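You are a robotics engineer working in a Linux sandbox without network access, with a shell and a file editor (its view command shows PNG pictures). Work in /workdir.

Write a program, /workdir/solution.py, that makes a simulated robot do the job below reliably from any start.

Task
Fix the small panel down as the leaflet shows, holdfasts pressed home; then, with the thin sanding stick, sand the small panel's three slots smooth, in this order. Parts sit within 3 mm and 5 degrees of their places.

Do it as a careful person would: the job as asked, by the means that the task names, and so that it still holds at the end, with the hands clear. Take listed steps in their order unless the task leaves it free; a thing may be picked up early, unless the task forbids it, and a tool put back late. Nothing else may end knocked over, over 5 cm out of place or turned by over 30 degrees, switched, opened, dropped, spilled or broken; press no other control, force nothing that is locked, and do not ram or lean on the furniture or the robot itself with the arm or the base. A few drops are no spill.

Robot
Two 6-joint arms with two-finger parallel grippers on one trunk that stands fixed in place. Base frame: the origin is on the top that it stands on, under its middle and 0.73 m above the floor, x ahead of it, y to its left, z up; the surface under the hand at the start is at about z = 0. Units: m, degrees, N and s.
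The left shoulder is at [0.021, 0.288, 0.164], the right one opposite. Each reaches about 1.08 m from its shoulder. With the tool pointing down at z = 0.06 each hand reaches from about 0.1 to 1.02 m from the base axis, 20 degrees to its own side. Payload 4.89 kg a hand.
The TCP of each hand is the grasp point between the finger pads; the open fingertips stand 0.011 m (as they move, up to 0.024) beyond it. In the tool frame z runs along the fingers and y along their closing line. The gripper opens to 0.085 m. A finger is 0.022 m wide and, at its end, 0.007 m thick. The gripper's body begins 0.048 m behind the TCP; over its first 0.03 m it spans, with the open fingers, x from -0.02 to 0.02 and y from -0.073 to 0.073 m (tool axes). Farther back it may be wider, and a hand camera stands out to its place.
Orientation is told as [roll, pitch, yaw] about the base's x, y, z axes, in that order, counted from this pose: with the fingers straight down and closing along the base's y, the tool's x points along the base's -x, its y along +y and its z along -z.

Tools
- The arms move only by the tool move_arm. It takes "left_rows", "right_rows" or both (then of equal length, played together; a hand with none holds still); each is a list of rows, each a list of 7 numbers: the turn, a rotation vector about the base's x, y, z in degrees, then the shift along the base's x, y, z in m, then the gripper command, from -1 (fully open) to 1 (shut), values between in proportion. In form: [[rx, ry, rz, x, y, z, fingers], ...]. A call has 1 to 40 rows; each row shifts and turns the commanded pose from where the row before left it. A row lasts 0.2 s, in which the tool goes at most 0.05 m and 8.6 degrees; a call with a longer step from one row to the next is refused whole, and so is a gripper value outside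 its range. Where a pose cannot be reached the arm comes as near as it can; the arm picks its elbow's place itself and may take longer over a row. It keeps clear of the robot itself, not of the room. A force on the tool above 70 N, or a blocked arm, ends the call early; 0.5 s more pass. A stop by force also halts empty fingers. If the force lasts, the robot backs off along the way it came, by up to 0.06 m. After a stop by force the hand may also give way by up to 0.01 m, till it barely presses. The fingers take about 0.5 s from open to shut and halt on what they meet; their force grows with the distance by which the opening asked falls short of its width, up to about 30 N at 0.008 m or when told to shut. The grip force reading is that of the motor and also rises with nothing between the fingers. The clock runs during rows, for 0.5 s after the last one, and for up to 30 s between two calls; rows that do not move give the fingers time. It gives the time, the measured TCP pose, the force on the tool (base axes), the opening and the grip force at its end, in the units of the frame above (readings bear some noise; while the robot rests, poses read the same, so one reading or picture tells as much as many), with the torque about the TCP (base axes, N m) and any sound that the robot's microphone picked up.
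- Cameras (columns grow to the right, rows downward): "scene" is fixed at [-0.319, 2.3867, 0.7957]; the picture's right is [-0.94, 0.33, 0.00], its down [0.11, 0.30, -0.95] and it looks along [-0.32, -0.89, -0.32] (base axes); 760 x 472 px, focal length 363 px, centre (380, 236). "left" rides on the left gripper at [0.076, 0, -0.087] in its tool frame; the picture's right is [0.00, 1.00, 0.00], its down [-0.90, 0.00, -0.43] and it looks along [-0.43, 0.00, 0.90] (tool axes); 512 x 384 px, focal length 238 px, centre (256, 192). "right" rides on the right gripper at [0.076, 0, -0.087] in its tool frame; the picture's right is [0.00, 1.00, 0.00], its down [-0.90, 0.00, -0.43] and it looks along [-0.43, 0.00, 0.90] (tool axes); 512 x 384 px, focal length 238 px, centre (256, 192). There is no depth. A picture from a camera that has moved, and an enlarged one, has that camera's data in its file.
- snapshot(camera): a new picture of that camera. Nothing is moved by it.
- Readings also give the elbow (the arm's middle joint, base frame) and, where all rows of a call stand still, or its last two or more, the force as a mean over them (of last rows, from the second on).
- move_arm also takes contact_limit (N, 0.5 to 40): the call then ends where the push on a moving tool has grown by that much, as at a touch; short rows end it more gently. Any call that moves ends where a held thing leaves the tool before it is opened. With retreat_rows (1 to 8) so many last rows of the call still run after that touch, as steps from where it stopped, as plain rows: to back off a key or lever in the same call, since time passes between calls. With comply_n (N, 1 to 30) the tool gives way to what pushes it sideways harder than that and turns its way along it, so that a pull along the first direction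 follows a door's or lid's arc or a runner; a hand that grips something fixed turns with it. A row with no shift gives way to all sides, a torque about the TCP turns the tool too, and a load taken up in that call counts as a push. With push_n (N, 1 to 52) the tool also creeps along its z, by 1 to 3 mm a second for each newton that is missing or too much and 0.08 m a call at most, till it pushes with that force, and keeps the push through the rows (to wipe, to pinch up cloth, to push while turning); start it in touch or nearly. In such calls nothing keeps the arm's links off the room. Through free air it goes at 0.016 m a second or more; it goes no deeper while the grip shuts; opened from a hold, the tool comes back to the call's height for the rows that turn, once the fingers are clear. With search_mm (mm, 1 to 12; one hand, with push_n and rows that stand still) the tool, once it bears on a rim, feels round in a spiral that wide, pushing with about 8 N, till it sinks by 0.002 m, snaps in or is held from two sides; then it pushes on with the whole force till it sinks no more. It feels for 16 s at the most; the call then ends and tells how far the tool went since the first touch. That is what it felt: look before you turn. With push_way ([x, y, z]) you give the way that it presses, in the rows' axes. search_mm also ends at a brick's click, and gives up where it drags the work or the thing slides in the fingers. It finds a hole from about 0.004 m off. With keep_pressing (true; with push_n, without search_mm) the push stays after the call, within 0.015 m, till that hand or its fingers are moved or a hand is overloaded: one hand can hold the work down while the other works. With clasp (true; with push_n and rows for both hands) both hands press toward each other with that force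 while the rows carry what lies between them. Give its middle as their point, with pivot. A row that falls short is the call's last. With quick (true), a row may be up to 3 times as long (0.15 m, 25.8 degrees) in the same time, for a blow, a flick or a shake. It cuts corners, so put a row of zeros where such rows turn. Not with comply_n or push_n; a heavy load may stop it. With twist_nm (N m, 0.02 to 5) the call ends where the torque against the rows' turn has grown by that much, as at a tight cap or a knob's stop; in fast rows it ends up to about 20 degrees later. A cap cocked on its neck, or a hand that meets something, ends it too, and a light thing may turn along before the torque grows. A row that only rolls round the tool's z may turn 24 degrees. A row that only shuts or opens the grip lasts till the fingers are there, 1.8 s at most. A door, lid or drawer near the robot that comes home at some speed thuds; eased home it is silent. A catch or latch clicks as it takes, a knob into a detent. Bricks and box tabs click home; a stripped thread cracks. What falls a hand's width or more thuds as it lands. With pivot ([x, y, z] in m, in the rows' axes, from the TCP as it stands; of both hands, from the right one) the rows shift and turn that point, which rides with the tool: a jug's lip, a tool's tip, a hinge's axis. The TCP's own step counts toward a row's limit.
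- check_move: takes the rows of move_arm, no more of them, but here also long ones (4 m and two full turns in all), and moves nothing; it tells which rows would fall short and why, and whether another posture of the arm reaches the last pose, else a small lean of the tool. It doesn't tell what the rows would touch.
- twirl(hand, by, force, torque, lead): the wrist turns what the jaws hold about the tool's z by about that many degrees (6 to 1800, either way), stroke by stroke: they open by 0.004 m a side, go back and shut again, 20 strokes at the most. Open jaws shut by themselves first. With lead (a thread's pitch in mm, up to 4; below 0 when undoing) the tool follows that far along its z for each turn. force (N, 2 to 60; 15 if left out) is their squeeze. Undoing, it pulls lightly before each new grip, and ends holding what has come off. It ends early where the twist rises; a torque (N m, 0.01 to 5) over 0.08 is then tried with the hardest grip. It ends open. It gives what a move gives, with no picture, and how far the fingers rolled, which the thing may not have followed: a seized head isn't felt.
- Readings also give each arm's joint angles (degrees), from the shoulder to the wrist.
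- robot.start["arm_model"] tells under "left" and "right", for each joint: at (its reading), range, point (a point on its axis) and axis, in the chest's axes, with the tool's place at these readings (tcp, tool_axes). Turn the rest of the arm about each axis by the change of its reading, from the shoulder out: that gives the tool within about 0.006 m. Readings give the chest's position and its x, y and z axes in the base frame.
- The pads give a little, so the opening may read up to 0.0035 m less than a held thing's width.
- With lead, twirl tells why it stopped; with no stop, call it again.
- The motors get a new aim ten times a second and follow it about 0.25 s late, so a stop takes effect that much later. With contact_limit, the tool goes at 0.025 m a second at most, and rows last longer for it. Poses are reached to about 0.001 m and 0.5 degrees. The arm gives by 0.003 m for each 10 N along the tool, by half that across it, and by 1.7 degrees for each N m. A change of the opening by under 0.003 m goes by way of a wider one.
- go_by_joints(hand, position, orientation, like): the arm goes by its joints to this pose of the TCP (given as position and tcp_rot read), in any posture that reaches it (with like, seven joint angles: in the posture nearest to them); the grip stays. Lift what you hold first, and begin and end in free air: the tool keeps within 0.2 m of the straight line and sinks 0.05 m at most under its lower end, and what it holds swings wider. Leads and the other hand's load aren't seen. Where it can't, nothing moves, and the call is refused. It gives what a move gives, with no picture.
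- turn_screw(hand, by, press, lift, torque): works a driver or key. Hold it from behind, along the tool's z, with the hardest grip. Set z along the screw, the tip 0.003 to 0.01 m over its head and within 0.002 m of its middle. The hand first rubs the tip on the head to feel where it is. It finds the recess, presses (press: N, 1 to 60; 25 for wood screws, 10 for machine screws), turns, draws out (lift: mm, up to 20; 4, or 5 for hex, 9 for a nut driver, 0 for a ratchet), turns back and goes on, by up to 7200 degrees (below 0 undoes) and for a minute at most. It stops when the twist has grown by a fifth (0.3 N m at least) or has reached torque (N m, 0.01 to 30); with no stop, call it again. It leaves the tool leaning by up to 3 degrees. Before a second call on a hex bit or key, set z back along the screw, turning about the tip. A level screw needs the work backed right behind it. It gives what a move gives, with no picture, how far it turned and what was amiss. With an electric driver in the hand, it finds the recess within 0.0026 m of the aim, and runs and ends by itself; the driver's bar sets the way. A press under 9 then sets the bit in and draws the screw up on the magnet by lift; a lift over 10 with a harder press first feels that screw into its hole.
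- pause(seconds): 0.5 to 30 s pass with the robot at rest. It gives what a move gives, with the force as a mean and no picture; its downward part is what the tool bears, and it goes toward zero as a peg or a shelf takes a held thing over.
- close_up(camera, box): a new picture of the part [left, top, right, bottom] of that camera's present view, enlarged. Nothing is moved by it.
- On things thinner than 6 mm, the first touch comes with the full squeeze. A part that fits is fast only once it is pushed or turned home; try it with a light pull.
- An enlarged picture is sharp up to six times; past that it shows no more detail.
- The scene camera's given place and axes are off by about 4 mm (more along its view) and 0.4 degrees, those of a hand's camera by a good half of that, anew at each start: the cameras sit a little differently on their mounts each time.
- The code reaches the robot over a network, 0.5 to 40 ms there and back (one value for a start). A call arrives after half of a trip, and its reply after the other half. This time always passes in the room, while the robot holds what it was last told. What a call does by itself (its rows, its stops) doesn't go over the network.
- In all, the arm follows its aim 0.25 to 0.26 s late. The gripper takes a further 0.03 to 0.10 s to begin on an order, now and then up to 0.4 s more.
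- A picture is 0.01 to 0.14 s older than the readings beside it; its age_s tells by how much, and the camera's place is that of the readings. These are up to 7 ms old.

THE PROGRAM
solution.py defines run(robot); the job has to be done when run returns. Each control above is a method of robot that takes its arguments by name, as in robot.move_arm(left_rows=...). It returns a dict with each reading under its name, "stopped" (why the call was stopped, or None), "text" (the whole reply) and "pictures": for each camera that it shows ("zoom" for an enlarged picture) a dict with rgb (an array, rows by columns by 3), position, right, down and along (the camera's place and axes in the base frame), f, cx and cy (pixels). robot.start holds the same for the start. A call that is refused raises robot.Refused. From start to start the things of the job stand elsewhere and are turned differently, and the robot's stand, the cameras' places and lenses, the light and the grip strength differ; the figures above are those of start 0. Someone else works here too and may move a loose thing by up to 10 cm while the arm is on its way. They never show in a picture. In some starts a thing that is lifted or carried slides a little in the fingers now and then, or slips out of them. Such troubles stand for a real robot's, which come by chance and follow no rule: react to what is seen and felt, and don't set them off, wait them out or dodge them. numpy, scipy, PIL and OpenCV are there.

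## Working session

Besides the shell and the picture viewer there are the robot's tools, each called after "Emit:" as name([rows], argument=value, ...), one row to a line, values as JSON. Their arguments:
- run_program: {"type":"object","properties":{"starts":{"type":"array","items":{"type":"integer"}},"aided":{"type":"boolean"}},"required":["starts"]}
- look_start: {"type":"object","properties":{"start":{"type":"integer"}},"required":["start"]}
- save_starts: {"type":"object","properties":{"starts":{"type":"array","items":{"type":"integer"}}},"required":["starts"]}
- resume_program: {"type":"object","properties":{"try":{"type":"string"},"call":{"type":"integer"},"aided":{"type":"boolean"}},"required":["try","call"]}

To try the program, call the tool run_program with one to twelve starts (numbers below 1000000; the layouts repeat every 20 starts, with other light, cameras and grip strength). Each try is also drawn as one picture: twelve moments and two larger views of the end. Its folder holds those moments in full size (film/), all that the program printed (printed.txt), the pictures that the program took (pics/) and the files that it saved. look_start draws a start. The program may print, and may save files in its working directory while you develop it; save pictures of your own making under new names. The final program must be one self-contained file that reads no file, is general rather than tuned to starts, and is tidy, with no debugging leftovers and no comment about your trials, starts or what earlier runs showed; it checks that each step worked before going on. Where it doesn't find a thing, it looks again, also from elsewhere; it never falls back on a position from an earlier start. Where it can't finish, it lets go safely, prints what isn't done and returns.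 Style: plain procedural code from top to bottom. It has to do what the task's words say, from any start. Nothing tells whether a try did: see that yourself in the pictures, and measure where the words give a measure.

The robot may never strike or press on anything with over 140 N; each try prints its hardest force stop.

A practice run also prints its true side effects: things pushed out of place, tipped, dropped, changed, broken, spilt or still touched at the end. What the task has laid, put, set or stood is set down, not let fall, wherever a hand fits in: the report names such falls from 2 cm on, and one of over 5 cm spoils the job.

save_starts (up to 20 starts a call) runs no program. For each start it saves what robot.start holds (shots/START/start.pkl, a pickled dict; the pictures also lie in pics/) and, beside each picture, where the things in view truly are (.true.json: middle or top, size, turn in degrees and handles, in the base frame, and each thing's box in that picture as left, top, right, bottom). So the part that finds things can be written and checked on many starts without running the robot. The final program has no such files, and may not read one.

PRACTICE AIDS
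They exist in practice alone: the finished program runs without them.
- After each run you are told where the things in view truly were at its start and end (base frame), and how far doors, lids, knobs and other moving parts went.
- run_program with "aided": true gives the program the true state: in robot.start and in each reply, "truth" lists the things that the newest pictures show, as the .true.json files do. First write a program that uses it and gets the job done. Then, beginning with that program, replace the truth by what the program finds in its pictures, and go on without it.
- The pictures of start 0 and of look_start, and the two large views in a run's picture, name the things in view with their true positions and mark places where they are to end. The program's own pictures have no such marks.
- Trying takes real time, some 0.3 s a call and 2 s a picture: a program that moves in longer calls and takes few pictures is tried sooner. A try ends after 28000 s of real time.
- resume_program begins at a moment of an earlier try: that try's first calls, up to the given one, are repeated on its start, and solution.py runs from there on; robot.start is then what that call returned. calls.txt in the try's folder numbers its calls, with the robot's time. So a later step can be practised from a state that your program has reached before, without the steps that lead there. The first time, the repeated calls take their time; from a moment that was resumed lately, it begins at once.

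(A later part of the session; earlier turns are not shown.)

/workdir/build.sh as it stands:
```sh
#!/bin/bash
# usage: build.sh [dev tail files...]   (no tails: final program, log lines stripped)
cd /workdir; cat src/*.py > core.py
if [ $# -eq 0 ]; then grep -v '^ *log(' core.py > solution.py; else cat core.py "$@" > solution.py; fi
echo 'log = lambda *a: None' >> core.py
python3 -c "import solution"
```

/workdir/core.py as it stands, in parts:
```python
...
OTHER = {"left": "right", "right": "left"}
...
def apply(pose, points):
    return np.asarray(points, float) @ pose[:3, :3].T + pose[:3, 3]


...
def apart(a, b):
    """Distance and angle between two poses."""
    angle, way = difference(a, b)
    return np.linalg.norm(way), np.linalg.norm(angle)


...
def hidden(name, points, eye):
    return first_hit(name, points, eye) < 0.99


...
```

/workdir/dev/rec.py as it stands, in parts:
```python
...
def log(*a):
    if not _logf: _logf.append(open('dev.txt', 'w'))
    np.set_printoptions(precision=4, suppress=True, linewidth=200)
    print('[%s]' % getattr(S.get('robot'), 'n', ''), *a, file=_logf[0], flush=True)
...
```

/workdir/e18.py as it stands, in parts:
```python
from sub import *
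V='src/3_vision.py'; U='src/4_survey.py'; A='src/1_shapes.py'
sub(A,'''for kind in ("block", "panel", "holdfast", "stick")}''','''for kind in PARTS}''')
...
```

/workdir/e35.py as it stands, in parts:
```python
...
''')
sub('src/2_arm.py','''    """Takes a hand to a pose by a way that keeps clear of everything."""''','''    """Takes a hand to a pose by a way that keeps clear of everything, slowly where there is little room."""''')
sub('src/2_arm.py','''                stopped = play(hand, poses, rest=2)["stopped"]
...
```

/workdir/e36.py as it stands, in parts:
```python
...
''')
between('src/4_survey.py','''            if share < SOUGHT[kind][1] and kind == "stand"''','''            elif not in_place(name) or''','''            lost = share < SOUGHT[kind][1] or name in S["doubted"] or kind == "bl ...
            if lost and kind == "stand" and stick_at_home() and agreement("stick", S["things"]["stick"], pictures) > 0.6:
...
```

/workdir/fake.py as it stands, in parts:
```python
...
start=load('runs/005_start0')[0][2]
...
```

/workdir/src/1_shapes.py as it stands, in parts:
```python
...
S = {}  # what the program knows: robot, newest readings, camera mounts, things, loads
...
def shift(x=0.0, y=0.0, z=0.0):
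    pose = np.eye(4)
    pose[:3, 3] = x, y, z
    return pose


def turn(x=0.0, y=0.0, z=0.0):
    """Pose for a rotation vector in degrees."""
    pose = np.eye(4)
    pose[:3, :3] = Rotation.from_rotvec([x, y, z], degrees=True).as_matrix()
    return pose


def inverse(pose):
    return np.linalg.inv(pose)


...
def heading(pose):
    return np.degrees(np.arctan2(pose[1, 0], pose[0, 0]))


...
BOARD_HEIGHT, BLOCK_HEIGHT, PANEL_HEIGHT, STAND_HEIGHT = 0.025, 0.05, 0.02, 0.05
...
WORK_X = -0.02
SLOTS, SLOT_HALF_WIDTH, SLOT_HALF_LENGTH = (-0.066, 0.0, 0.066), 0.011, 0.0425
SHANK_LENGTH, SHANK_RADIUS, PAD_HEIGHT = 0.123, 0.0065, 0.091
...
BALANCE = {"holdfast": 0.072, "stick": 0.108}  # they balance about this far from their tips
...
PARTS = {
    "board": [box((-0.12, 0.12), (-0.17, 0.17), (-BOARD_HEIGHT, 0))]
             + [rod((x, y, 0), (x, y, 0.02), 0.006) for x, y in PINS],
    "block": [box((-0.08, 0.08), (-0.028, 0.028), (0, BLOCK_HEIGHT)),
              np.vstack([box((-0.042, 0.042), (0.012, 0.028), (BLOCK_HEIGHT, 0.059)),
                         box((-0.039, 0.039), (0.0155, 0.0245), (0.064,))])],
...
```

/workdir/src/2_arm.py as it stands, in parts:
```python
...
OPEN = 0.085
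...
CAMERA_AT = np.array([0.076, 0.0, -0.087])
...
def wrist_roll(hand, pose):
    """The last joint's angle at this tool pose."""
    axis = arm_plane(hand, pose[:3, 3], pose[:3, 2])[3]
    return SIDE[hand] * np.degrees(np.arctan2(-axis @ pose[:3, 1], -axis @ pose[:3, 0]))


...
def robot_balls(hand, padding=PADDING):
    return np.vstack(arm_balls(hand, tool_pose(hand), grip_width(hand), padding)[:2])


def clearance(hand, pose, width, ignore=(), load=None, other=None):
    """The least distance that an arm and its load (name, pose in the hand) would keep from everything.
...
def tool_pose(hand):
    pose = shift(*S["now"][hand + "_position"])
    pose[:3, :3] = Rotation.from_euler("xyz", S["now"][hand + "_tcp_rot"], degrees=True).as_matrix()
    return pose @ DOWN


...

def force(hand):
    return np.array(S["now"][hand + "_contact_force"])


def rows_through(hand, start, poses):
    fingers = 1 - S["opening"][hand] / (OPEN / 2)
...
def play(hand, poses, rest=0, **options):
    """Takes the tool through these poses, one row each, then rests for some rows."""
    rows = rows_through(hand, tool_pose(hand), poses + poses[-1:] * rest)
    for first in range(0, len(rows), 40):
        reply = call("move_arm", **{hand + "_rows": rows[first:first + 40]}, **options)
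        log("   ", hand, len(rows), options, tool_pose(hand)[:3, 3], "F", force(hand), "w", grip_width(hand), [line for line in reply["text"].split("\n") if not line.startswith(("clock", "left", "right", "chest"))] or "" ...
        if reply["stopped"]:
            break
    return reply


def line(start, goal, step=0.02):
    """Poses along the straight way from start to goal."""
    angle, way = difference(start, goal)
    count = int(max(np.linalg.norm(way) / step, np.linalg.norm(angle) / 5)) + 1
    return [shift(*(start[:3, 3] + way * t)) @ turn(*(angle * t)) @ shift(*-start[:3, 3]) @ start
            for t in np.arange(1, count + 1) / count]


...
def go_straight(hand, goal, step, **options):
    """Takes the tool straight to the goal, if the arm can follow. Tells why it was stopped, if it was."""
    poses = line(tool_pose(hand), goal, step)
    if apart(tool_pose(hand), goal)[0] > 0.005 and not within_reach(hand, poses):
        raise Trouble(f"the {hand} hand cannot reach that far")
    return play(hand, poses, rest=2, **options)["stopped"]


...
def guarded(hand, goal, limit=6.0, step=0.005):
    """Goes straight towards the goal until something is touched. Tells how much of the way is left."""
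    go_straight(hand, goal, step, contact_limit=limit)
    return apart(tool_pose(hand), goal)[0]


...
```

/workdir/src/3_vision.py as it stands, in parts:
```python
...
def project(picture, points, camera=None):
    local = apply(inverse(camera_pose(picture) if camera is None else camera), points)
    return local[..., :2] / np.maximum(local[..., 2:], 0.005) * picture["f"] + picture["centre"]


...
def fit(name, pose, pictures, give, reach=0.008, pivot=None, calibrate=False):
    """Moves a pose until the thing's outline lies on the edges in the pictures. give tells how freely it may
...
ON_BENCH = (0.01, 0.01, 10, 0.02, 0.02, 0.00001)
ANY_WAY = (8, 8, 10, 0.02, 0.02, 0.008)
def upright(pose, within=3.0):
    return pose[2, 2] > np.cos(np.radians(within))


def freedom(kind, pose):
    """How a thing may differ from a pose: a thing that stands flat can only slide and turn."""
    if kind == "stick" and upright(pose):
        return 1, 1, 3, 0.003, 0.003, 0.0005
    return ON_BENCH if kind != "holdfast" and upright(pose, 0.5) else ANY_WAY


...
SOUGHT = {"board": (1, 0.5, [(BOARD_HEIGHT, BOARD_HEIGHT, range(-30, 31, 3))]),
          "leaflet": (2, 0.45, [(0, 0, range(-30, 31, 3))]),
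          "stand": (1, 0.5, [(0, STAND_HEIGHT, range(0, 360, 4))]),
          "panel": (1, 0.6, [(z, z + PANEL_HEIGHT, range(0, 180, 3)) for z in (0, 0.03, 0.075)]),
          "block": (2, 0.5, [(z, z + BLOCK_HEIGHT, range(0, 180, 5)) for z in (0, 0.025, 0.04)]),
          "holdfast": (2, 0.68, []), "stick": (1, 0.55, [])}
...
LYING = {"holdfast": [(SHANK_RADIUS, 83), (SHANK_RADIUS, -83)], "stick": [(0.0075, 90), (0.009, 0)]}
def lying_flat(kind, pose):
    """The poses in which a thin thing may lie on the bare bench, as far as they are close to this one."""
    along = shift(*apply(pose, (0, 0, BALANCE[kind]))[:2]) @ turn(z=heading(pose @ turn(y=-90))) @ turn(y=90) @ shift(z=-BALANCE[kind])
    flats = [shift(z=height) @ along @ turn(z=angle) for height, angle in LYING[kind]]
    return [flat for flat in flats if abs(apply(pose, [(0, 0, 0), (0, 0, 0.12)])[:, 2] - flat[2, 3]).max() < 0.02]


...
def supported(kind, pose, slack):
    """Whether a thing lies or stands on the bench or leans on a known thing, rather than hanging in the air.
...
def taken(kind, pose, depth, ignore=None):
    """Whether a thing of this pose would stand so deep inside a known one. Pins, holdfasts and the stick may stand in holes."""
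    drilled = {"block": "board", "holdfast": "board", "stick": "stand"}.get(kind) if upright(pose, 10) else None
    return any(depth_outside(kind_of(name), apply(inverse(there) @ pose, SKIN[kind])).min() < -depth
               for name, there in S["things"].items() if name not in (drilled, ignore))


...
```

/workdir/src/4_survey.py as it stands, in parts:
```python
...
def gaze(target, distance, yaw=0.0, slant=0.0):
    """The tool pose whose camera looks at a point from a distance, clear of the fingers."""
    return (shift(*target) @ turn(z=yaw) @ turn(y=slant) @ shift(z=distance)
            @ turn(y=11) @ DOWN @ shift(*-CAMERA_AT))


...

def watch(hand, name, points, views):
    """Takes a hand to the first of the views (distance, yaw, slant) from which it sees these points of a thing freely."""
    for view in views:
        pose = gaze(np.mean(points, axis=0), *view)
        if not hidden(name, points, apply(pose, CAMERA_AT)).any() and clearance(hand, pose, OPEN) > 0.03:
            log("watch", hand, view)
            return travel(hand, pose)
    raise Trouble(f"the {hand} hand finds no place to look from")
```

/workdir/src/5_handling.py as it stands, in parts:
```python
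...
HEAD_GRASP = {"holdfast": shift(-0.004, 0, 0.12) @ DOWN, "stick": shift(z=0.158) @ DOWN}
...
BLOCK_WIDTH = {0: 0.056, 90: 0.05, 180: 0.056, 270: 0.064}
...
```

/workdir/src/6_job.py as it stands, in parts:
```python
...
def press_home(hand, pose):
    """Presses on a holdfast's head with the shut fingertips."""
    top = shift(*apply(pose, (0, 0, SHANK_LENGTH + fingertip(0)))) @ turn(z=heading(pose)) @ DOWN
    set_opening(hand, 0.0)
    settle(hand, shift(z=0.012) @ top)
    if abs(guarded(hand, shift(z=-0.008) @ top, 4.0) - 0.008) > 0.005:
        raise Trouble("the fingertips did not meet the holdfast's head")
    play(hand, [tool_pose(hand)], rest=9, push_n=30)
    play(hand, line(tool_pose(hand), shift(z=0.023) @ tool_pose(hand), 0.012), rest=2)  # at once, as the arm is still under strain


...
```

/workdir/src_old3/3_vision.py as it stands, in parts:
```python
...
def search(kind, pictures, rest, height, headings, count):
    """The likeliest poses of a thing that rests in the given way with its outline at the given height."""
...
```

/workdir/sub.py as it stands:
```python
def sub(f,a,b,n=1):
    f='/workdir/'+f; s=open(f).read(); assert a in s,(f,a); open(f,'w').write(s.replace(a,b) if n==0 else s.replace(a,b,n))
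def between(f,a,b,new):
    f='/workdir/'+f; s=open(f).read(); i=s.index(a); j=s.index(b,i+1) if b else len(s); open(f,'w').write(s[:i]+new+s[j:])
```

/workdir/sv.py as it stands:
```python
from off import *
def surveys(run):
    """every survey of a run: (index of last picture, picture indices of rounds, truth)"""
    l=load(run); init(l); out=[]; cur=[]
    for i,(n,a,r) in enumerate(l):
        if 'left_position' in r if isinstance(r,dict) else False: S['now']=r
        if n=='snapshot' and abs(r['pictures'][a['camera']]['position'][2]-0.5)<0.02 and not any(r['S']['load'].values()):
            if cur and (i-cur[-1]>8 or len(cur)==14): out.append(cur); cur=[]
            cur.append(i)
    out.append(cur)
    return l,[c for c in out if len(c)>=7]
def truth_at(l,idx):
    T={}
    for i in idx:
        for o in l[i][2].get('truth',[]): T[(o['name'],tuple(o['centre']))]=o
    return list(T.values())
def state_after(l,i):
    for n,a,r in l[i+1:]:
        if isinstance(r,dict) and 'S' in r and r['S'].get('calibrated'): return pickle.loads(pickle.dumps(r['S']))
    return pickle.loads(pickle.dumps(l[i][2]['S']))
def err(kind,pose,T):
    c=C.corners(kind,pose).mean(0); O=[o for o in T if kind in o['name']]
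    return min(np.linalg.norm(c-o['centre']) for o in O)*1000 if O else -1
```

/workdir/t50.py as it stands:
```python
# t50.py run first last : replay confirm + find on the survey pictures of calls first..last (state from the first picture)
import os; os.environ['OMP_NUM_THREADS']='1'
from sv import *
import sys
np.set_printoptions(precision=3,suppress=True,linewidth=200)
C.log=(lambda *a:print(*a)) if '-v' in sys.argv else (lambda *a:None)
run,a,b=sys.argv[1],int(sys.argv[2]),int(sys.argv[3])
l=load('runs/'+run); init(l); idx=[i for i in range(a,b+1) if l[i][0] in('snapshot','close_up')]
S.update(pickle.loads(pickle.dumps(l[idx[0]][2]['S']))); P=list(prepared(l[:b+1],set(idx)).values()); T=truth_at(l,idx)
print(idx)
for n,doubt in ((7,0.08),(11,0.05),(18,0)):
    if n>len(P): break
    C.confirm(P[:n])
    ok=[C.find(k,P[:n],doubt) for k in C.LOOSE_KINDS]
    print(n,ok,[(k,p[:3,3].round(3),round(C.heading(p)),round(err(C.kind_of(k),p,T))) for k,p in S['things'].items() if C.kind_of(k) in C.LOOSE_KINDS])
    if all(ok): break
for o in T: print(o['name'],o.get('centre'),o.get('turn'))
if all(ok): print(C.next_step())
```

```bash
cd /workdir && cat > e37.py <<'EOF'
from sub import *
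sub('src/2_arm.py','''Tells how much of the way is left."""
    go_straight(hand, goal, step, contact_limit=limit)
    return apart(tool_pose(hand), goal)[0]
''','''Tells how much of the way was left then."""
    stopped = go_straight(hand, goal, step, contact_limit=limit)
    return apart(tool_pose(hand), goal)[0] if stopped else 0.0
''')
between('src/4_survey.py','''def watch(hand''','''            log("watch"''','''def watch(hand, name, points, views):
    """Takes a hand to the first of the views (distance, yaw, slant) from which it sees these points of a thing freely.
    If it can, it leaves the other arm some room to move about."""
    for leeway, view in itertools.product((0.03, 0), views):
        pose, other = gaze(np.mean(points, axis=0), *view), robot_balls(OTHER[hand]) + [0, 0, 0, leeway]
        if not hidden(name, points, apply(pose, CAMERA_AT)).any() and clearance(hand, pose, OPEN, other=other) > 0.03:
''')
EOF
python3 e37.py && ./build.sh dev/keep.py dev/rec.py && grep -n "guarded(" src/*.py | cut -c1-170; for f in runs/029*/dev.txt; do grep -A1 "'push_n': 30" $f | grep -v "^--" | sed 's/\[.stops.*//' | awk '{printf "%s | ", $0} NR%2==0{print ""}' | cut -c1-200; done | head -24; grep -h "'contact_limit': 6.0" runs/029*/dev.txt | grep " 4 {" | cut -c1-140 | head -30
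```

```text
src/2_arm.py:219:def guarded(hand, goal, limit=6.0, step=0.005):
src/5_handling.py:223:    if guarded(hand, goal @ shift(z=deeper), 4.0) > max(deeper + 0.001, 0.0035):
src/5_handling.py:274:        guarded(hand, goal, 5.0)
src/5_handling.py:275:        guarded(hand, shift(z=-tool_pose(hand)[2, 3]) @ tool_pose(hand), 4.0, 0.003)
src/5_handling.py:286:        guarded(hand, out, 8.0)
src/5_handling.py:338:    guarded(hand, shift(z=-height - 0.009) @ tool_pose(hand), limit)
src/5_handling.py:354:        guarded(hand, shift(z=-0.008) @ tool_pose(hand), 4.0, 0.001)
src/5_handling.py:358:            guarded(hand, shift(z=-height_over(hand, target) - 0.009) @ tool_pose(hand), 8.0, 0.003)
src/5_handling.py:408:    guarded(hand, shift(z=-height - 0.01) @ tool_pose(hand))
src/5_handling.py:455:    if guarded(taker, goal, 4.0) > 0.004:
src/6_job.py:76:    if abs(guarded(hand, shift(z=-0.008) @ top, 4.0) - 0.008) > 0.005:
src/6_job.py:86:    if guarded(hand, pose @ HEAD_GRASP["holdfast"]) > 0.004:
src/6_job.py:89:    if guarded(hand, shift(z=0.007) @ tool_pose(hand), 6.0) < 0.004:
src/6_job.py:218:        if guarded(hand, inside @ inverse(S["load"][hand][1]), 4.0) > 0.004:
src/6_job.py:292:                guarded(hand, back if within_reach(hand, [back]) else shift(z=HOVER) @ tool_pose(hand), 15.0)
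src/6_job.py:297:                guarded(hand, shift(z=0.07) @ tool_pose(hand), 15.0)
src/6_job.py:319:                guarded(hand, shift(z=-tool_pose(hand)[2, 3]) @ tool_pose(hand))
[287]     left 10 {'push_n': 30} [0.4179 0.0965 0.1523] F [-6.7  3.9 30.5] w 0.0  | [288]     left 4 {} [0.4186 0.0964 0.1631] F [-0.2 -0.5  0. ] w 0.0  | 
[399]     left 10 {'push_n': 30} [ 0.4183 -0.1025  0.1524] F [-6.4  6.6 29.1] w 0.0004  | [400]     left 4 {} [ 0.4175 -0.1023  0.1617] F [ 0.1 -0.1  0.4] w 0.0004  | 
[288]     left 10 {'push_n': 30} [0.4182 0.0454 0.1522] F [-7.2  4.7 32.4] w 0.0  | [289]     left 4 {} [0.4172 0.0458 0.1629] F [ 0.1  0.3 -0.1] w 0.0  | 
[382]     left 10 {'push_n': 30} [ 0.4177 -0.1521  0.152 ] F [-4.7  6.4 30.1] w 0.0  | [383]     left 4 {} [ 0.4181 -0.1529  0.162 ] F [ 0.1 -0.2  0.3] w 0.0  | 
[240]     left 10 {'push_n': 30} [0.4177 0.1939 0.1522] F [-7.6  1.2 29.4] w 0.0001  | [241]     left 4 {} [0.4174 0.1933 0.1641] F [-0.8 -0.3  0.8] w 0.0001  | 
[333]     right 10 {'push_n': 30} [ 0.4178 -0.0028  0.1521] F [-3.1 -4.5 30.5] w 0.0  | [334]     right 4 {} [ 0.4166 -0.0045  0.1626] F [ 0.1  0.1 -0.5] w 0.0  | 
[261]     left 10 {'push_n': 30} [0.4174 0.196  0.1521] F [-7.9  3.2 31.9] w 0.0  | [262]     left 4 {} [0.4173 0.1959 0.1632] F [ 1.1 -0.3  0.1] w 0.0  | 
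[353]     left 10 {'push_n': 30} [ 0.4165 -0.004   0.1523] F [-3.4  3.8 31. ] w 0.0  | [354]     left 4 {} [ 0.4162 -0.0039  0.1625] F [-0.3 -0.2  0.9] w 0.0  | 
[230]     left 10 {'push_n': 30} [0.3681 0.1449 0.1521] F [-7.2  3.7 31.4] w 0.0  | [231]     left 4 {} [0.3678 0.1453 0.1637] F [-0.6 -0.7 -0.6] w 0.0  | 
[323]     right 10 {'push_n': 30} [ 0.3684 -0.0515  0.1521] F [-4.3 -4.6 30.1] w 0.0  | [324]     right 4 {} [ 0.3676 -0.0514  0.1628] F [ 0.1 -0.3  0.3] w 0.0  | 
[230]     right 10 {'push_n': 30} [ 0.4178 -0.0018  0.1523] F [-6.7 -5.2 29.3] w 0.0002  | [231]     right 4 {} [ 0.4177 -0.0019  0.1623] F [0.5 1.1 0. ] w 0.0002  | 
[316]     left 10 {'push_n': 30} [0.4171 0.1958 0.1522] F [-8.6  2.7 32.6] w 0.0  | [317]     left 4 {} [0.4159 0.1963 0.1639] F [-1.2  0.8 -0.6] w 0.0  | 
[230]     left 10 {'push_n': 30} [0.4173 0.1969 0.1522] F [-7.8  2.5 30.6] w 0.0  | [231]     left 4 {} [0.4168 0.1971 0.1635] F [-0.4 -0.8  0.2] w 0.0  | 
[374]     left 10 {'push_n': 30} [ 0.4174 -0.0019  0.1522] F [-5.8  4.8 28.9] w 0.0001  | [375]     left 4 {} [ 0.4179 -0.0023  0.1635] F [-0.4 -0.3 -0.2] w 0.0001  | 
[287]     right 10 {'push_n': 30} [ 0.4178 -0.101   0.1522] F [-7.6 -4.3 30.3] w 0.0  | [288]     right 4 {} [ 0.4169 -0.1014  0.1642] F [-0.1 -0.8 -0.1] w 0.0  | 
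[408]     left 10 {'push_n': 30} [0.4173 0.0949 0.1523] F [-7.8  3.8 30.2] w 0.0  | [409]     left 4 {} [0.4174 0.0953 0.1642] F [ 1.  -0.6 -1. ] w 0.0  | 
[276]     left 10 {'push_n': 30} [0.4187 0.1956 0.1521] F [-7.7  2.3 29.8] w 0.0  | [277]     left 4 {} [0.4178 0.1959 0.1637] F [0.3 0.5 0. ] w 0.0  | 
[412]     left 10 {'push_n': 30} [ 0.4171 -0.0026  0.1523] F [-6.1  4.6 29.1] w 0.0  | [413]     left 4 {} [ 0.4172 -0.0025  0.1621] F [ 0.   0.  -0.2] w 0.0  | 
[310]     right 10 {'push_n': 30} [ 0.4178 -0.0009  0.152 ] F [-6.5 -4.4 28.3] w 0.0001  | [311]     right 4 {} [0.4174 0.0006 0.1629] F [0.  0.3 0.7] w 0.0001  | 
[402]     left 10 {'push_n': 30} [0.4178 0.1956 0.1522] F [-7.5  3.  28.7] w 0.0  | [403]     left 4 {} [0.4167 0.1955 0.1627] F [ 0.   0.3 -0.6] w 0.0  | 
[227]     left 10 {'push_n': 30} [0.4168 0.1959 0.1522] F [-7.1  1.4 30. ] w 0.0  | [228]     left 4 {} [0.416  0.1957 0.1638] F [ 0.2 -0.2 -0.4] w 0.0  | 
[319]     left 10 {'push_n': 30} [ 0.4174 -0.0019  0.1522] F [-5.4  5.2 29.4] w 0.0001  | [320]     left 4 {} [ 0.4162 -0.0016  0.1627] F [ 0.7  0.2 -0.6] w 0.0001  | 
[236]     left 10 {'push_n': 30} [0.4179 0.1964 0.1523] F [-8.5  2.5 32.2] w 0.0001  | [237]     left 4 {} [0.4174 0.1966 0.1634] F [-0.3  0.5 -0.4] w 0.0001  | 
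[325]     left 10 {'push_n': 30} [ 0.4171 -0.0025  0.1523] F [-6.8  5.4 28.6] w 0.0  | [326]     left 4 {} [ 0.4164 -0.0023  0.1627] F [0.6 0.5 0.3] w 0.0  | 
[294]     left 4 {'contact_limit': 6.0} [0.4139 0.0959 0.1253] F [ 0.   0.7 -0.5] w 0.0142 ["stopped in row 2 (left hand): the force on the 
[406]     left 4 {'contact_limit': 6.0} [ 0.4137 -0.1022  0.1254] F [-0.3  0.1  0.3] w 0.014 ["stopped in row 2 (left hand): the force on th
[295]     left 4 {'contact_limit': 6.0} [0.4139 0.046  0.1246] F [ 0.7 -0.9 -0.5] w 0.014 ["stopped in row 2 (left hand): the force on the t
[389]     left 4 {'contact_limit': 6.0} [ 0.4139 -0.1521  0.1242] F [ 0.1  0.1 -0.3] w 0.014 ["stopped in row 2 (left hand): the force on th
[247]     left 4 {'contact_limit': 6.0} [0.4125 0.196  0.1234] F [-0.4  0.5 -0.2] w 0.014 ["stopped in row 2 (left hand): the force on the t
[340]     right 4 {'contact_limit': 6.0} [ 0.4147 -0.002   0.1253] F [ 0.1 -2.8 -1.1] w 0.0141 ["stopped in row 2 (right hand): the force on
[268]     left 4 {'contact_limit': 6.0} [0.4142 0.196  0.1242] F [0.4 0.4 0.1] w 0.0142 ["stopped in row 2 (left hand): the force on the too
[360]     left 4 {'contact_limit': 6.0} [ 0.4126 -0.0022  0.1243] F [-0.3  0.7  0.2] w 0.0137 ["stopped in row 2 (left hand): the force on t
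[237]     left 4 {'contact_limit': 6.0} [0.3643 0.1457 0.1251] F [-0.9  0.2 -0.1] w 0.014 ["stopped in row 2 (left hand): the force on the t
[330]     right 4 {'contact_limit': 6.0} [ 0.3636 -0.0519  0.1254] F [0.  0.8 0.5] w 0.014 ["stopped in row 2 (right hand): the force on the
[237]     right 4 {'contact_limit': 6.0} [ 0.4142 -0.0021  0.1251] F [-0.7 -0.7  1.4] w 0.0139 ["stopped in row 3 (right hand): the force on
[323]     left 4 {'contact_limit': 6.0} [0.4145 0.196  0.1244] F [ 0.  -0.2  0. ] w 0.0142 ["stopped in row 2 (left hand): the force on the 
[237]     left 4 {'contact_limit': 6.0} [0.4141 0.1962 0.1244] F [ 0.6 -0.3  1.2] w 0.0142 ["stopped in row 2 (left hand): the force on the 
[381]     left 4 {'contact_limit': 6.0} [ 0.4134 -0.0019  0.1247] F [-0.2 -0.7  0.5] w 0.014 ["stopped in row 2 (left hand): the force on th
[294]     right 4 {'contact_limit': 6.0} [ 0.4141 -0.1021  0.125 ] F [1.1 0.4 1. ] w 0.0138 ["stopped in row 2 (right hand): the force on th
[415]     left 4 {'contact_limit': 6.0} [0.4126 0.096  0.1246] F [ 0.  -0.3  0.2] w 0.0141 ["stopped in row 2 (left hand): the force on the 
[283]     left 4 {'contact_limit': 6.0} [0.4147 0.1959 0.1248] F [0.4 0.2 1.2] w 0.0141 ["stopped in row 2 (left hand): the force on the too
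[419]     left 4 {'contact_limit': 6.0} [ 0.4127 -0.0022  0.1252] F [ 0.9  0.5 -1.1] w 0.0139 ["stopped in row 2 (left hand): the force on t
[317]     right 4 {'contact_limit': 6.0} [ 0.4118 -0.0023  0.1249] F [ 3.8  3.  -0.1] w 0.0141 ["stopped in row 2 (right hand): the force on
[409]     left 4 {'contact_limit': 6.0} [0.4156 0.1962 0.1265] F [-0.2  0.4  0.1] w 0.0138 ["stopped in row 2 (left hand): the force on the 
[234]     left 4 {'contact_limit': 6.0} [0.4132 0.1961 0.1252] F [ 0.1  0.3 -0.6] w 0.014 ["stopped in row 2 (left hand): the force on the t
[326]     left 4 {'contact_limit': 6.0} [ 0.4145 -0.002   0.1244] F [-1.1  0.3 -0.2] w 0.014 ["stopped in row 2 (left hand): the force on th
[243]     left 4 {'contact_limit': 6.0} [0.4141 0.1962 0.1244] F [-0.2  0.2  0.5] w 0.0138 ["stopped in row 2 (left hand): the force on the 
[332]     left 4 {'contact_limit': 6.0} [ 0.4147 -0.0019  0.1247] F [ 0.2 -0.4  0.1] w 0.0142 ["stopped in row 2 (left hand): the force on t
```

```bash
cd /workdir && ./build.sh && rm -rf src_old10 && cp -r src src_old10 && wc solution.py && grep -n "log(" solution.py | grep -v "np.log" ; python3 -m pyflakes solution.py 2>&1 | head; python3 - <<'EOF'
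import ast,re
s=open('/workdir/solution.py').read(); t=ast.parse(s)
names=[n.name for n in t.body if isinstance(n,(ast.FunctionDef,ast.ClassDef))]
for n in t.body:
    if isinstance(n,ast.Assign):
        for x in ast.walk(n.targets[0]):
            if isinstance(x,ast.Name): names.append(x.id)
print([n for n in names if len(re.findall(r'\b'+n+r'\b',s))<2])
# unused locals / parameters
for f in ast.walk(t):
    if isinstance(f,ast.FunctionDef):
        st={x.id for x in ast.walk(f) if isinstance(x,ast.Name) and isinstance(x.ctx,ast.Store)}|{a.arg for a in f.args.args}
        ld={x.id for x in ast.walk(f) if isinstance(x,ast.Name) and isinstance(x.ctx,ast.Load)}
        if st-ld-{'_'}: print(f.name,st-ld)
print(max(map(len,s.split('\n'))), sum(len(l)>130 for l in s.split('\n')))
print([l for l in s.split('\n') if re.search(r'open\(|pickle|truth|start \d|trial|earlier run|TODO|debug',l)])
EOF
grep -n "#" solution.py | grep -v "# ------" | cut -c1-190
```

```text
 1927 11929 95032 solution.py
python3.13: No module named pyflakes
['force', 'SLOT_HALF_LENGTH']
162 20
[]
18:S = {}  # what the program knows: robot, newest readings, camera mounts, things, loads
63:DOWN = turn(y=180)  # fingers straight down, closing along y
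64:GOLDEN_ANGLE = np.pi * (3 - np.sqrt(5))  # in radians; steps of it spread points evenly round a centre
82:# The board's frame lies in its top, x pointing away from the robot. Blocks and panel have their
83:# origin in the middle of their underside; a holdfast and the stick at their lower tip.
92:BALANCE = {"holdfast": 0.072, "stick": 0.108}  # they balance about this far from their tips
149:WRIST = 0.242  # the wrist centre lies so far behind the TCP
150:PADDING = 0.02  # shoulder and forearm need this much more room than they seem to fill
438:# For each kind: weights on log red, green and blue that make it stand out, and its usual contrast in them.
439:# Only differences within one picture are used, so exposure and colour cast drop out.
443:# Dark round marks on a thing: x, y, z, radius.
538:    filled = kind == "stand" and not S["stick taken"]  # the stick stands in the first hole
585:    if kind == "stick":  # its bare wood is paler than the panel, and stands out from the board only by its shadow
607:    give = np.concatenate([give] + [[0.5] * 3 + [0.004] * 3] * (2 * calibrate) + [[0.3]])  # last: blur, in pixels
631:# How far outside its outline a thing's edge is seen, and within what. Shade makes dark things look wider, light ones narrower.
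742:# Parts of things that look like streaks themselves: the slots and the leaflet's print.
770:# The straight parts of the thin things: tint, and how far from the tip each begins and ends.
809:# For each kind: how many there may be, the least agreement, and the ways in which it stands flat, the usual
810:# one first: height of its origin, height of its outline and headings.
824:# How the thin things lie on the bare bench: height of their axis, and their turn about it.
849:    if kind == "panel" and 0.3 < share < 0.72:  # much of its outline also agrees when it is taken to lie one slot further
918:            # A clear match may overlap more: shapes such as the slots' round ends are only roughly known.
1008:# Places from above which the bench is searched: a first round, and a last for what no other has found.
1074:    if missing == ["holdfast"] and covers:  # it may lie under another part, most likely a tilted one
1114:# Holdfasts and the stick are used hanging from the fingers, held by the head.
1117:# By a block's top face: its width for the fingers, and the tilt at which it is set down so as to tip nearer to upright.
1252:    if name == "stick":  # its four sides look nearly alike
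1325:    deeper = 0.0065 * from_the_side(kind, grasp)  # a thin thing is gripped as deep as the fingers can go
1398:        S["failed poses"].append(S["things"][name] @ grasp)  # until it has worked
1502:    S["failed poses"].append(spot @ inverse(S["load"][hand][1]))  # until it has worked
1657:    play(hand, line(tool_pose(hand), shift(z=0.023) @ tool_pose(hand), 0.012), rest=2)  # at once, as the arm is still under strain
1715:RUB = 4.0  # push on a wall, N
1716:STROKE = (-0.041, -0.007)  # lowest and highest place of the stick's tip, from the panel's underside
1717:WANDER = 0.036  # how far the stick goes towards each end of a slot
1832:MOST_TROUBLES, MOST_REPEATS = 30, 7  # the job is given up after so many troubles, or so many alike in a row
```

```bash
cd /workdir && cat > e38.py <<'EOF'
from sub import *
sub('src/2_arm.py','''def force(hand):
    return np.array(S["now"][hand + "_contact_force"])


''','')
sub('src/2_arm.py','"F", force(hand),','"F", np.array(S["now"][hand + "_contact_force"]),')
sub('src/1_shapes.py','SLOTS, SLOT_HALF_WIDTH, SLOT_HALF_LENGTH = (-0.066, 0.0, 0.066), 0.011, 0.0425','SLOTS, SLOT_HALF_WIDTH = (-0.066, 0.0, 0.066), 0.011')
EOF
python3 e38.py; ./build.sh; cp solution.py v/before_wrap.py; awk 'length>125 && !/^ *log\(/ {print FILENAME": "$0}' src/*.py
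```

```text
src/1_shapes.py:     return np.vstack([corners, grid[abs(depth_outside(kind, grid)) < 0.002], [part.mean(0) for part in PARTS[kind]]] + shanks)
src/2_arm.py:     cap = [[*(shoulder + 0.19 * inward + 0.04 * (np.cos(a) * forward + [0, 0, np.sin(a)])), 0.026] for a in np.arange(10) * np.pi / 5]
src/2_arm.py:         return all(room(pose) > min([margin] + [there - 0.003 + growth * apart(pose, end)[0] for end, there in ends]) for pose in poses)
src/3_vision.py:     picture = {"hand": hand, "given": camera_frame(hand, raw), "f": raw["f"], "centre": np.array([raw["cx"], raw["cy"]]) - 0.5,
src/3_vision.py:     colours = np.mean([sample(picture["log"], across + side * normals[:, None, ::-1] * [1, -1]) for side in (-1.2, 0, 1.2)], 0)
src/3_vision.py: # How far outside its outline a thing's edge is seen, and within what. Shade makes dark things look wider, light ones narrower.
src/3_vision.py:     above = {"hand": "left", "given": shift(z=10) @ turn(x=180) @ inverse(S["mount"]["left"]), "f": 1e4, "centre": np.zeros(2)}
src/3_vision.py: STREAKY = {"panel": [box((-0.046, 0.046), (y - 0.014, y + 0.014), (PANEL_HEIGHT,)) for y in SLOTS], "leaflet": PARTS["leaflet"]}
src/3_vision.py:                 cv2.fillConvexPoly(depth, cv2.convexHull(project(picture, apply(pose, part)).clip(-9999, 9999).astype(np.int32)), 0)
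src/3_vision.py: STREAKS = {"holdfast": [("holdfast", 0, SHANK_LENGTH)], "stick": [("paper", 0, PAPER_LENGTH), ("wood", PAPER_LENGTH, STICK_LENGTH)]}
src/3_vision.py:         if len(poses) < 32 and all(np.linalg.norm(middle - there) > 0.02 or abs(way @ along) < 0.96 for there, along in tried):
src/3_vision.py:                 pose = shift(*middle - along * (begins + ends) / 2) @ turn(z=np.degrees(np.arctan2(along[1], along[0]))) @ turn(y=np.degrees(np.arccos(along[2])))
src/3_vision.py:     along = shift(*apply(pose, (0, 0, BALANCE[kind]))[:2]) @ turn(z=heading(pose @ turn(y=-90))) @ turn(y=90) @ shift(z=-BALANCE[kind])
src/3_vision.py:     pose, share = fit(name, guess, pictures, freedom(kind, guess), pivot=guess if kind == "stick" and upright(guess) else None)
src/3_vision.py:         for flat, flat_share in sorted((fit(name, flat, pictures, ON_BENCH) for flat in lying_flat(kind, guess) or lying_flat(kind, pose)),
src/3_vision.py:         middle = shift(*apply(pose, (0, 0, BLOCK_HEIGHT / 2))) @ turn(z=heading(pose)) @ turn(y=-np.degrees(np.arcsin(pose[2, 0])))
src/3_vision.py:             pose, share = fit(name, middle @ turn(z=flip) @ turn(x=roll) @ shift(z=-BLOCK_HEIGHT / 2), pictures, ANY_WAY, 0.012)
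src/3_vision.py:     flat, flat_share = fit(name, shift(*pose[:2, 3], BOARD_HEIGHT * (pose[2, 3] > 0.012)) @ turn(z=heading(pose)), pictures, ON_BENCH)
src/3_vision.py:     """Whether a thing of this pose would stand so deep inside a known one. Pins, holdfasts and the stick may stand in holes."""
src/3_vision.py:     """Seeks the things of a kind that aren't known yet; doubt raises the agreement asked for. Tells whether all are known then."""
src/3_vision.py:             if missing and share > least + doubt and not taken(kind, pose, slack) and (kind not in LYING or supported(kind, pose, 0.01)):
src/4_survey.py:         yield [view_from(hand, gaze(work_frame()[:3, 3], 0.43, yaw, -22)) for hand in ("right", "left") for yaw in (-60, 60)], 0.05
src/4_survey.py:             lost = share < SOUGHT[kind][1] or name in S["doubted"] or kind == "block" and (share < 0.75 or not upright(known))
src/5_handling.py:     offsets = (0, -0.006, 0.005, -0.014, -0.03, -0.045, -0.06) + ((0.015,) if kind == "holdfast" else (-0.09, 0.03, 0.055, 0.08))
src/5_handling.py:             top = shift(z=BLOCK_WIDTH[face] / 2) @ turn(x=face) @ shift(z=0.025) if face % 180 else shift(z=0.025) @ turn(x=face) @ shift(z=0.022)
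src/5_handling.py:         lookout = max((shift(z=0.05) @ hover @ shift(y=side) for side in (-0.06, 0.06)), key=lambda pose: clearance(hand, pose, OPEN))
src/5_handling.py:     for distance, bearing, angle in itertools.product((0.02, 0.04, 0.07, 0.1, 0.14), np.arange(12) * np.pi / 6, (0,) if pressing else (0, -25, 25)):
src/5_handling.py:         goal = shift(*start[:3, 3] + [distance * np.cos(bearing), distance * np.sin(bearing), 0]) @ turn(z=angle) @ shift(*-start[:3, 3]) @ start
src/5_handling.py:         play(hand, [tool_pose(hand)] * 5 + line(tool_pose(hand), shift(z=-0.0015) @ goal, 0.005), push_n=5, push_way=[0, 0, -1])
src/5_handling.py:     for x, y, angle, rest in itertools.product(np.arange(0.16, 0.51, 0.04), np.arange(-0.48, 0.49, 0.04), range(0, 360, 30), rests):
src/5_handling.py:             rolls = wrist_roll(giver, giving), wrist_roll(taker, pose @ HEAD_GRASP[kind]), wrist_roll(giver, tool_pose(giver))
src/6_job.py:     play(hand, line(tool_pose(hand), shift(z=0.023) @ tool_pose(hand), 0.012), rest=2)  # at once, as the arm is still under strain
src/6_job.py:     way = max(ways, key=lambda pose: min(room_to_work(hand, "stick", pose, grasp, 0.015), 0.03) - abs(wrist_roll(hand, pose @ grasp)) / 1e5)
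src/6_job.py:         walls = {slot: apply(panel_frame(), box((-0.05, 0.05), (slot + side * SLOT_HALF_WIDTH,), (0, PANEL_HEIGHT))) for slot in SLOTS}
```

```bash
cd /workdir && cat > e39.py <<'EOF'
from sub import *
def w(f,a,at,ind):
    """break the line that holds a+' '+at before `at`"""
    sub('src/'+f,a+' '+at,a+'\n'+' '*ind+at)
w('1_shapes.py','< 0.002],','[part.mean(0) for part in PARTS[kind]]] + shanks)',22)
w('2_arm.py','0.026]','for a in np.arange(10) * np.pi / 5]',11)
w('2_arm.py','for end, there in ends])','for pose in poses)',19)
w('3_vision.py','"f": raw["f"],','"centre": np.array([raw["cx"], raw["cy"]]) - 0.5,',15)
w('3_vision.py','* [1, -1])','for side in (-1.2, 0, 1.2)], 0)',23)
sub('src/3_vision.py','and within what. Shade makes','and within what.\n# Shade makes')
w('3_vision.py','inverse(S["mount"]["left"]),','"f": 1e4,',13)
w('3_vision.py','for y in SLOTS],','"leaflet": PARTS["leaflet"]}',11)
sub('src/3_vision.py','''                cv2.fillConvexPoly(depth, cv2.convexHull(project(picture, apply(pose, part)).clip(-9999, 9999).astype(np.int32)), 0)
''','''                patch = project(picture, apply(pose, part)).clip(-9999, 9999).astype(np.int32)
                cv2.fillConvexPoly(depth, cv2.convexHull(patch), 0)
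''')
w('3_vision.py','[("holdfast", 0, SHANK_LENGTH)],','"stick": [("paper"',11)
w('3_vision.py','abs(way @ along) < 0.96','for there, along in tried):',35)
sub('src/3_vision.py','''pose = shift(*middle - along * (begins + ends) / 2) @ turn(z=np.degrees(np.arctan2(along[1], along[0]))) @ turn(y=np.degrees(np.arccos(along[2])))
''','''pose = (shift(*middle - along * (begins + ends) / 2) @ turn(z=np.degrees(np.arctan2(along[1], along[0])))
                        @ turn(y=np.degrees(np.arccos(along[2]))))
''')
sub('src/3_vision.py','''along = shift(*apply(pose, (0, 0, BALANCE[kind]))[:2]) @ turn(z=heading(pose @ turn(y=-90))) @ turn(y=90) @ shift(z=-BALANCE[kind])
''','''along = (shift(*apply(pose, (0, 0, BALANCE[kind]))[:2]) @ turn(z=heading(pose @ turn(y=-90)))
             @ turn(y=90) @ shift(z=-BALANCE[kind]))
''')
w('3_vision.py','freedom(kind, guess),','pivot=guess if',22)
sub('src/3_vision.py','''        for flat, flat_share in sorted((fit(name, flat, pictures, ON_BENCH) for flat in lying_flat(kind, guess) or lying_flat(kind, pose)),
                                       key=lambda result: -result[1]):
''','''        flats = [fit(name, flat, pictures, ON_BENCH) for flat in lying_flat(kind, guess) or lying_flat(kind, pose)]
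        for flat, flat_share in sorted(flats, key=lambda result: -result[1]):
''')
sub('src/3_vision.py','''middle = shift(*apply(pose, (0, 0, BLOCK_HEIGHT / 2))) @ turn(z=heading(pose)) @ turn(y=-np.degrees(np.arcsin(pose[2, 0])))
''','''middle = (shift(*apply(pose, (0, 0, BLOCK_HEIGHT / 2))) @ turn(z=heading(pose))
                  @ turn(y=-np.degrees(np.arcsin(pose[2, 0]))))
''')
sub('src/3_vision.py','''            pose, share = fit(name, middle @ turn(z=flip) @ turn(x=roll) @ shift(z=-BLOCK_HEIGHT / 2), pictures, ANY_WAY, 0.012)
''','''            rolled = middle @ turn(z=flip) @ turn(x=roll) @ shift(z=-BLOCK_HEIGHT / 2)
            pose, share = fit(name, rolled, pictures, ANY_WAY, 0.012)
''')
sub('src/3_vision.py','''    flat, flat_share = fit(name, shift(*pose[:2, 3], BOARD_HEIGHT * (pose[2, 3] > 0.012)) @ turn(z=heading(pose)), pictures, ON_BENCH)
''','''    level = shift(*pose[:2, 3], BOARD_HEIGHT * (pose[2, 3] > 0.012)) @ turn(z=heading(pose))
    flat, flat_share = fit(name, level, pictures, ON_BENCH)
''')
w('3_vision.py','inside a known one.','Pins, holdfasts',4)
w('3_vision.py','the agreement asked for.','Tells whether all',4)
sub('src/3_vision.py','''if missing and share > least + doubt and not taken(kind, pose, slack) and (kind not in LYING or supported(kind, pose, 0.01)):
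''','''if (missing and share > least + doubt and not taken(kind, pose, slack)
                    and (kind not in LYING or supported(kind, pose, 0.01))):
''')
w('4_survey.py','0.43, yaw, -22))','for hand in ("right", "left") for yaw in (-60, 60)], 0.05',15)
sub('src/4_survey.py','''lost = share < SOUGHT[kind][1] or name in S["doubted"] or kind == "block" and (share < 0.75 or not upright(known))
''','''lost = (share < SOUGHT[kind][1] or name in S["doubted"]
                    or kind == "block" and (share < 0.75 or not upright(known)))
''')
sub('src/5_handling.py','''-0.045, -0.06) + ((0.015,) if kind == "holdfast" else (-0.09, 0.03, 0.055, 0.08))
''','''-0.045, -0.06)
    offsets += (0.015,) if kind == "holdfast" else (-0.09, 0.03, 0.055, 0.08)
''')
sub('src/5_handling.py','''top = shift(z=BLOCK_WIDTH[face] / 2) @ turn(x=face) @ shift(z=0.025) if face % 180 else shift(z=0.025) @ turn(x=face) @ shift(z=0.022)
''','''top = (shift(z=BLOCK_WIDTH[face] / 2) @ turn(x=face) @ shift(z=0.025) if face % 180
                   else shift(z=0.025) @ turn(x=face) @ shift(z=0.022))
''')
w('5_handling.py','for side in (-0.06, 0.06)),','key=lambda pose: clearance(hand, pose, OPEN))',22)
w('5_handling.py','np.arange(12) * np.pi / 6,','(0,) if pressing else (0, -25, 25)):',54)
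sub('src/5_handling.py','''goal = shift(*start[:3, 3] + [distance * np.cos(bearing), distance * np.sin(bearing), 0]) @ turn(z=angle) @ shift(*-start[:3, 3]) @ start
''','''goal = (shift(*start[:3, 3] + [distance * np.cos(bearing), distance * np.sin(bearing), 0])
                @ turn(z=angle) @ shift(*-start[:3, 3]) @ start)
''')
w('5_handling.py','@ goal, 0.005),','push_n=5, push_way',13)
w('5_handling.py','np.arange(-0.48, 0.49, 0.04),','range(0, 360, 30), rests):',47)
sub('src/5_handling.py','''rolls = wrist_roll(giver, giving), wrist_roll(taker, pose @ HEAD_GRASP[kind]), wrist_roll(giver, tool_pose(giver))
''','''rolls = (wrist_roll(giver, giving), wrist_roll(taker, pose @ HEAD_GRASP[kind]),
                     wrist_roll(giver, tool_pose(giver)))
''')
sub('src/6_job.py','''    play(hand, line(tool_pose(hand), shift(z=0.023) @ tool_pose(hand), 0.012), rest=2)  # at once, as the arm is still under strain
''','''    play(hand, line(tool_pose(hand), shift(z=0.023) @ tool_pose(hand), 0.012), rest=2)
''')
sub('src/6_job.py','''with the shut fingertips."""''','''with the shut fingertips, and lifts them off again at once."""''')
w('6_job.py','grasp, 0.015), 0.03)','- abs(wrist_roll(hand, pose @ grasp)) / 1e5)',14)
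w('6_job.py','(0, PANEL_HEIGHT)))','for slot in SLOTS}',17)
EOF
python3 e39.py && ./build.sh && python3 - <<'EOF'
import ast,difflib
a,b=[ast.unparse(ast.parse(open(f).read())).split('\n') for f in ('/workdir/v/before_wrap.py','/workdir/solution.py')]
for l in difflib.unified_diff(a,b,lineterm='',n=0):
    if not l.startswith('@@'): print(l[:190])
EOF
awk 'length>125' solution.py | wc -l; python3 t50.py 028_start56 280 345 2>&1 | head -3 | cut -c1-300; python3 fake.py 16 4 -t
```

```text
--- 
+++ 
-                cv2.fillConvexPoly(depth, cv2.convexHull(project(picture, apply(pose, part)).clip(-9999, 9999).astype(np.int32)), 0)
+                patch = project(picture, apply(pose, part)).clip(-9999, 9999).astype(np.int32)
+                cv2.fillConvexPoly(depth, cv2.convexHull(patch), 0)
-        for flat, flat_share in sorted((fit(name, flat, pictures, ON_BENCH) for flat in lying_flat(kind, guess) or lying_flat(kind, pose)), key=lambda result: -result[1]):
+        flats = [fit(name, flat, pictures, ON_BENCH) for flat in lying_flat(kind, guess) or lying_flat(kind, pose)]
+        for flat, flat_share in sorted(flats, key=lambda result: -result[1]):
-            pose, share = fit(name, middle @ turn(z=flip) @ turn(x=roll) @ shift(z=-BLOCK_HEIGHT / 2), pictures, ANY_WAY, 0.012)
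+            rolled = middle @ turn(z=flip) @ turn(x=roll) @ shift(z=-BLOCK_HEIGHT / 2)
+            pose, share = fit(name, rolled, pictures, ANY_WAY, 0.012)
-    flat, flat_share = fit(name, shift(*pose[:2, 3], BOARD_HEIGHT * (pose[2, 3] > 0.012)) @ turn(z=heading(pose)), pictures, ON_BENCH)
+    level = shift(*pose[:2, 3], BOARD_HEIGHT * (pose[2, 3] > 0.012)) @ turn(z=heading(pose))
+    flat, flat_share = fit(name, level, pictures, ON_BENCH)
-    """Whether a thing of this pose would stand so deep inside a known one. Pins, holdfasts and the stick may stand in holes."""
+    """Whether a thing of this pose would stand so deep inside a known one.
+    Pins, holdfasts and the stick may stand in holes."""
-    """Seeks the things of a kind that aren't known yet; doubt raises the agreement asked for. Tells whether all are known then."""
+    """Seeks the things of a kind that aren't known yet; doubt raises the agreement asked for.
+    Tells whether all are known then."""
-    offsets = (0, -0.006, 0.005, -0.014, -0.03, -0.045, -0.06) + ((0.015,) if kind == 'holdfast' else (-0.09, 0.03, 0.055, 0.08))
+    offsets = (0, -0.006, 0.005, -0.014, -0.03, -0.045, -0.06)
+    offsets += (0.015,) if kind == 'holdfast' else (-0.09, 0.03, 0.055, 0.08)
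-    """Presses on a holdfast's head with the shut fingertips."""
+    """Presses on a holdfast's head with the shut fingertips, and lifts them off again at once."""
0
[286, 289, 292, 297, 300, 303, 306, 309, 312, 317, 320, 325, 328, 331, 336, 339, 342, 345]
Traceback (most recent call last):
  File "/workdir/t50.py", line 13, in <module>
16 T180 |turn r15/16 LAY DOWN face270 |turn r0/19 LAY DOWN face0 |part r0/19 |part r0/18 |part l0/19 |hold r0/19 M8 P19 |hold l0/18 M8 P19 |sand r0/19 |insp w75 OK 17s
4 T180 |turn r29/15 LAY DOWN face270 |turn r0/19 LAY DOWN face0 |move r0/18 LAY DOWN |part r0/19 |part r15/16 |part l0/17 |hold r1/19 M8 P19 |hold r0/18 M8 P19 |sand r0/18 |insp OK 20s
```

```bash
cd /workdir && python3 t50.py 028_start56 280 345 2>&1 | tail -3 | cut -c1-200; sed -i "s/^print(idx)/S.setdefault('doubted',set()); print(idx)/" t50.py; python3 t50.py 028_start56 280 345 2>&1 | head -2 | cut -c1-500; ./build.sh; cp solution.py final_030.py; rm -rf src_old10; cp -r src src_old10; tail -5 solution.py
```

```text
    lost = (share < SOUGHT[kind][1] or name in S["doubted"]
                                               ~^^^^^^^^^^^
KeyError: 'doubted'
[286, 289, 292, 297, 300, 303, 306, 309, 312, 317, 320, 325, 328, 331, 336, 339, 342, 345]
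7 [True, True, True, True, True] [('stand', array([ 0.394, -0.246,  0.   ]), -88, 0), ('panel', array([0.333, 0.408, 0.   ]), 15, 1), ('holdfast', array([ 0.453, -0.369,  0.007]), 92, 1), ('holdfast 2', array([0.413, 0.057, 0.007]), 53, 1), ('stick', array([ 0.403, -0.171,  0.009]), 2, 1), ('block 2', array([ 0.281, -0.349,  0.   ]), -73, 0), ('block', array([ 0.352, -0.256,  0.051]), 2, 1)]
        give_up()
    if not_done():
        print("Not done: " + ", ".join(not_done()) + ".")
    else:
        print("The panel is fixed down, its slots are smooth and the stick is back in its stand.")
```

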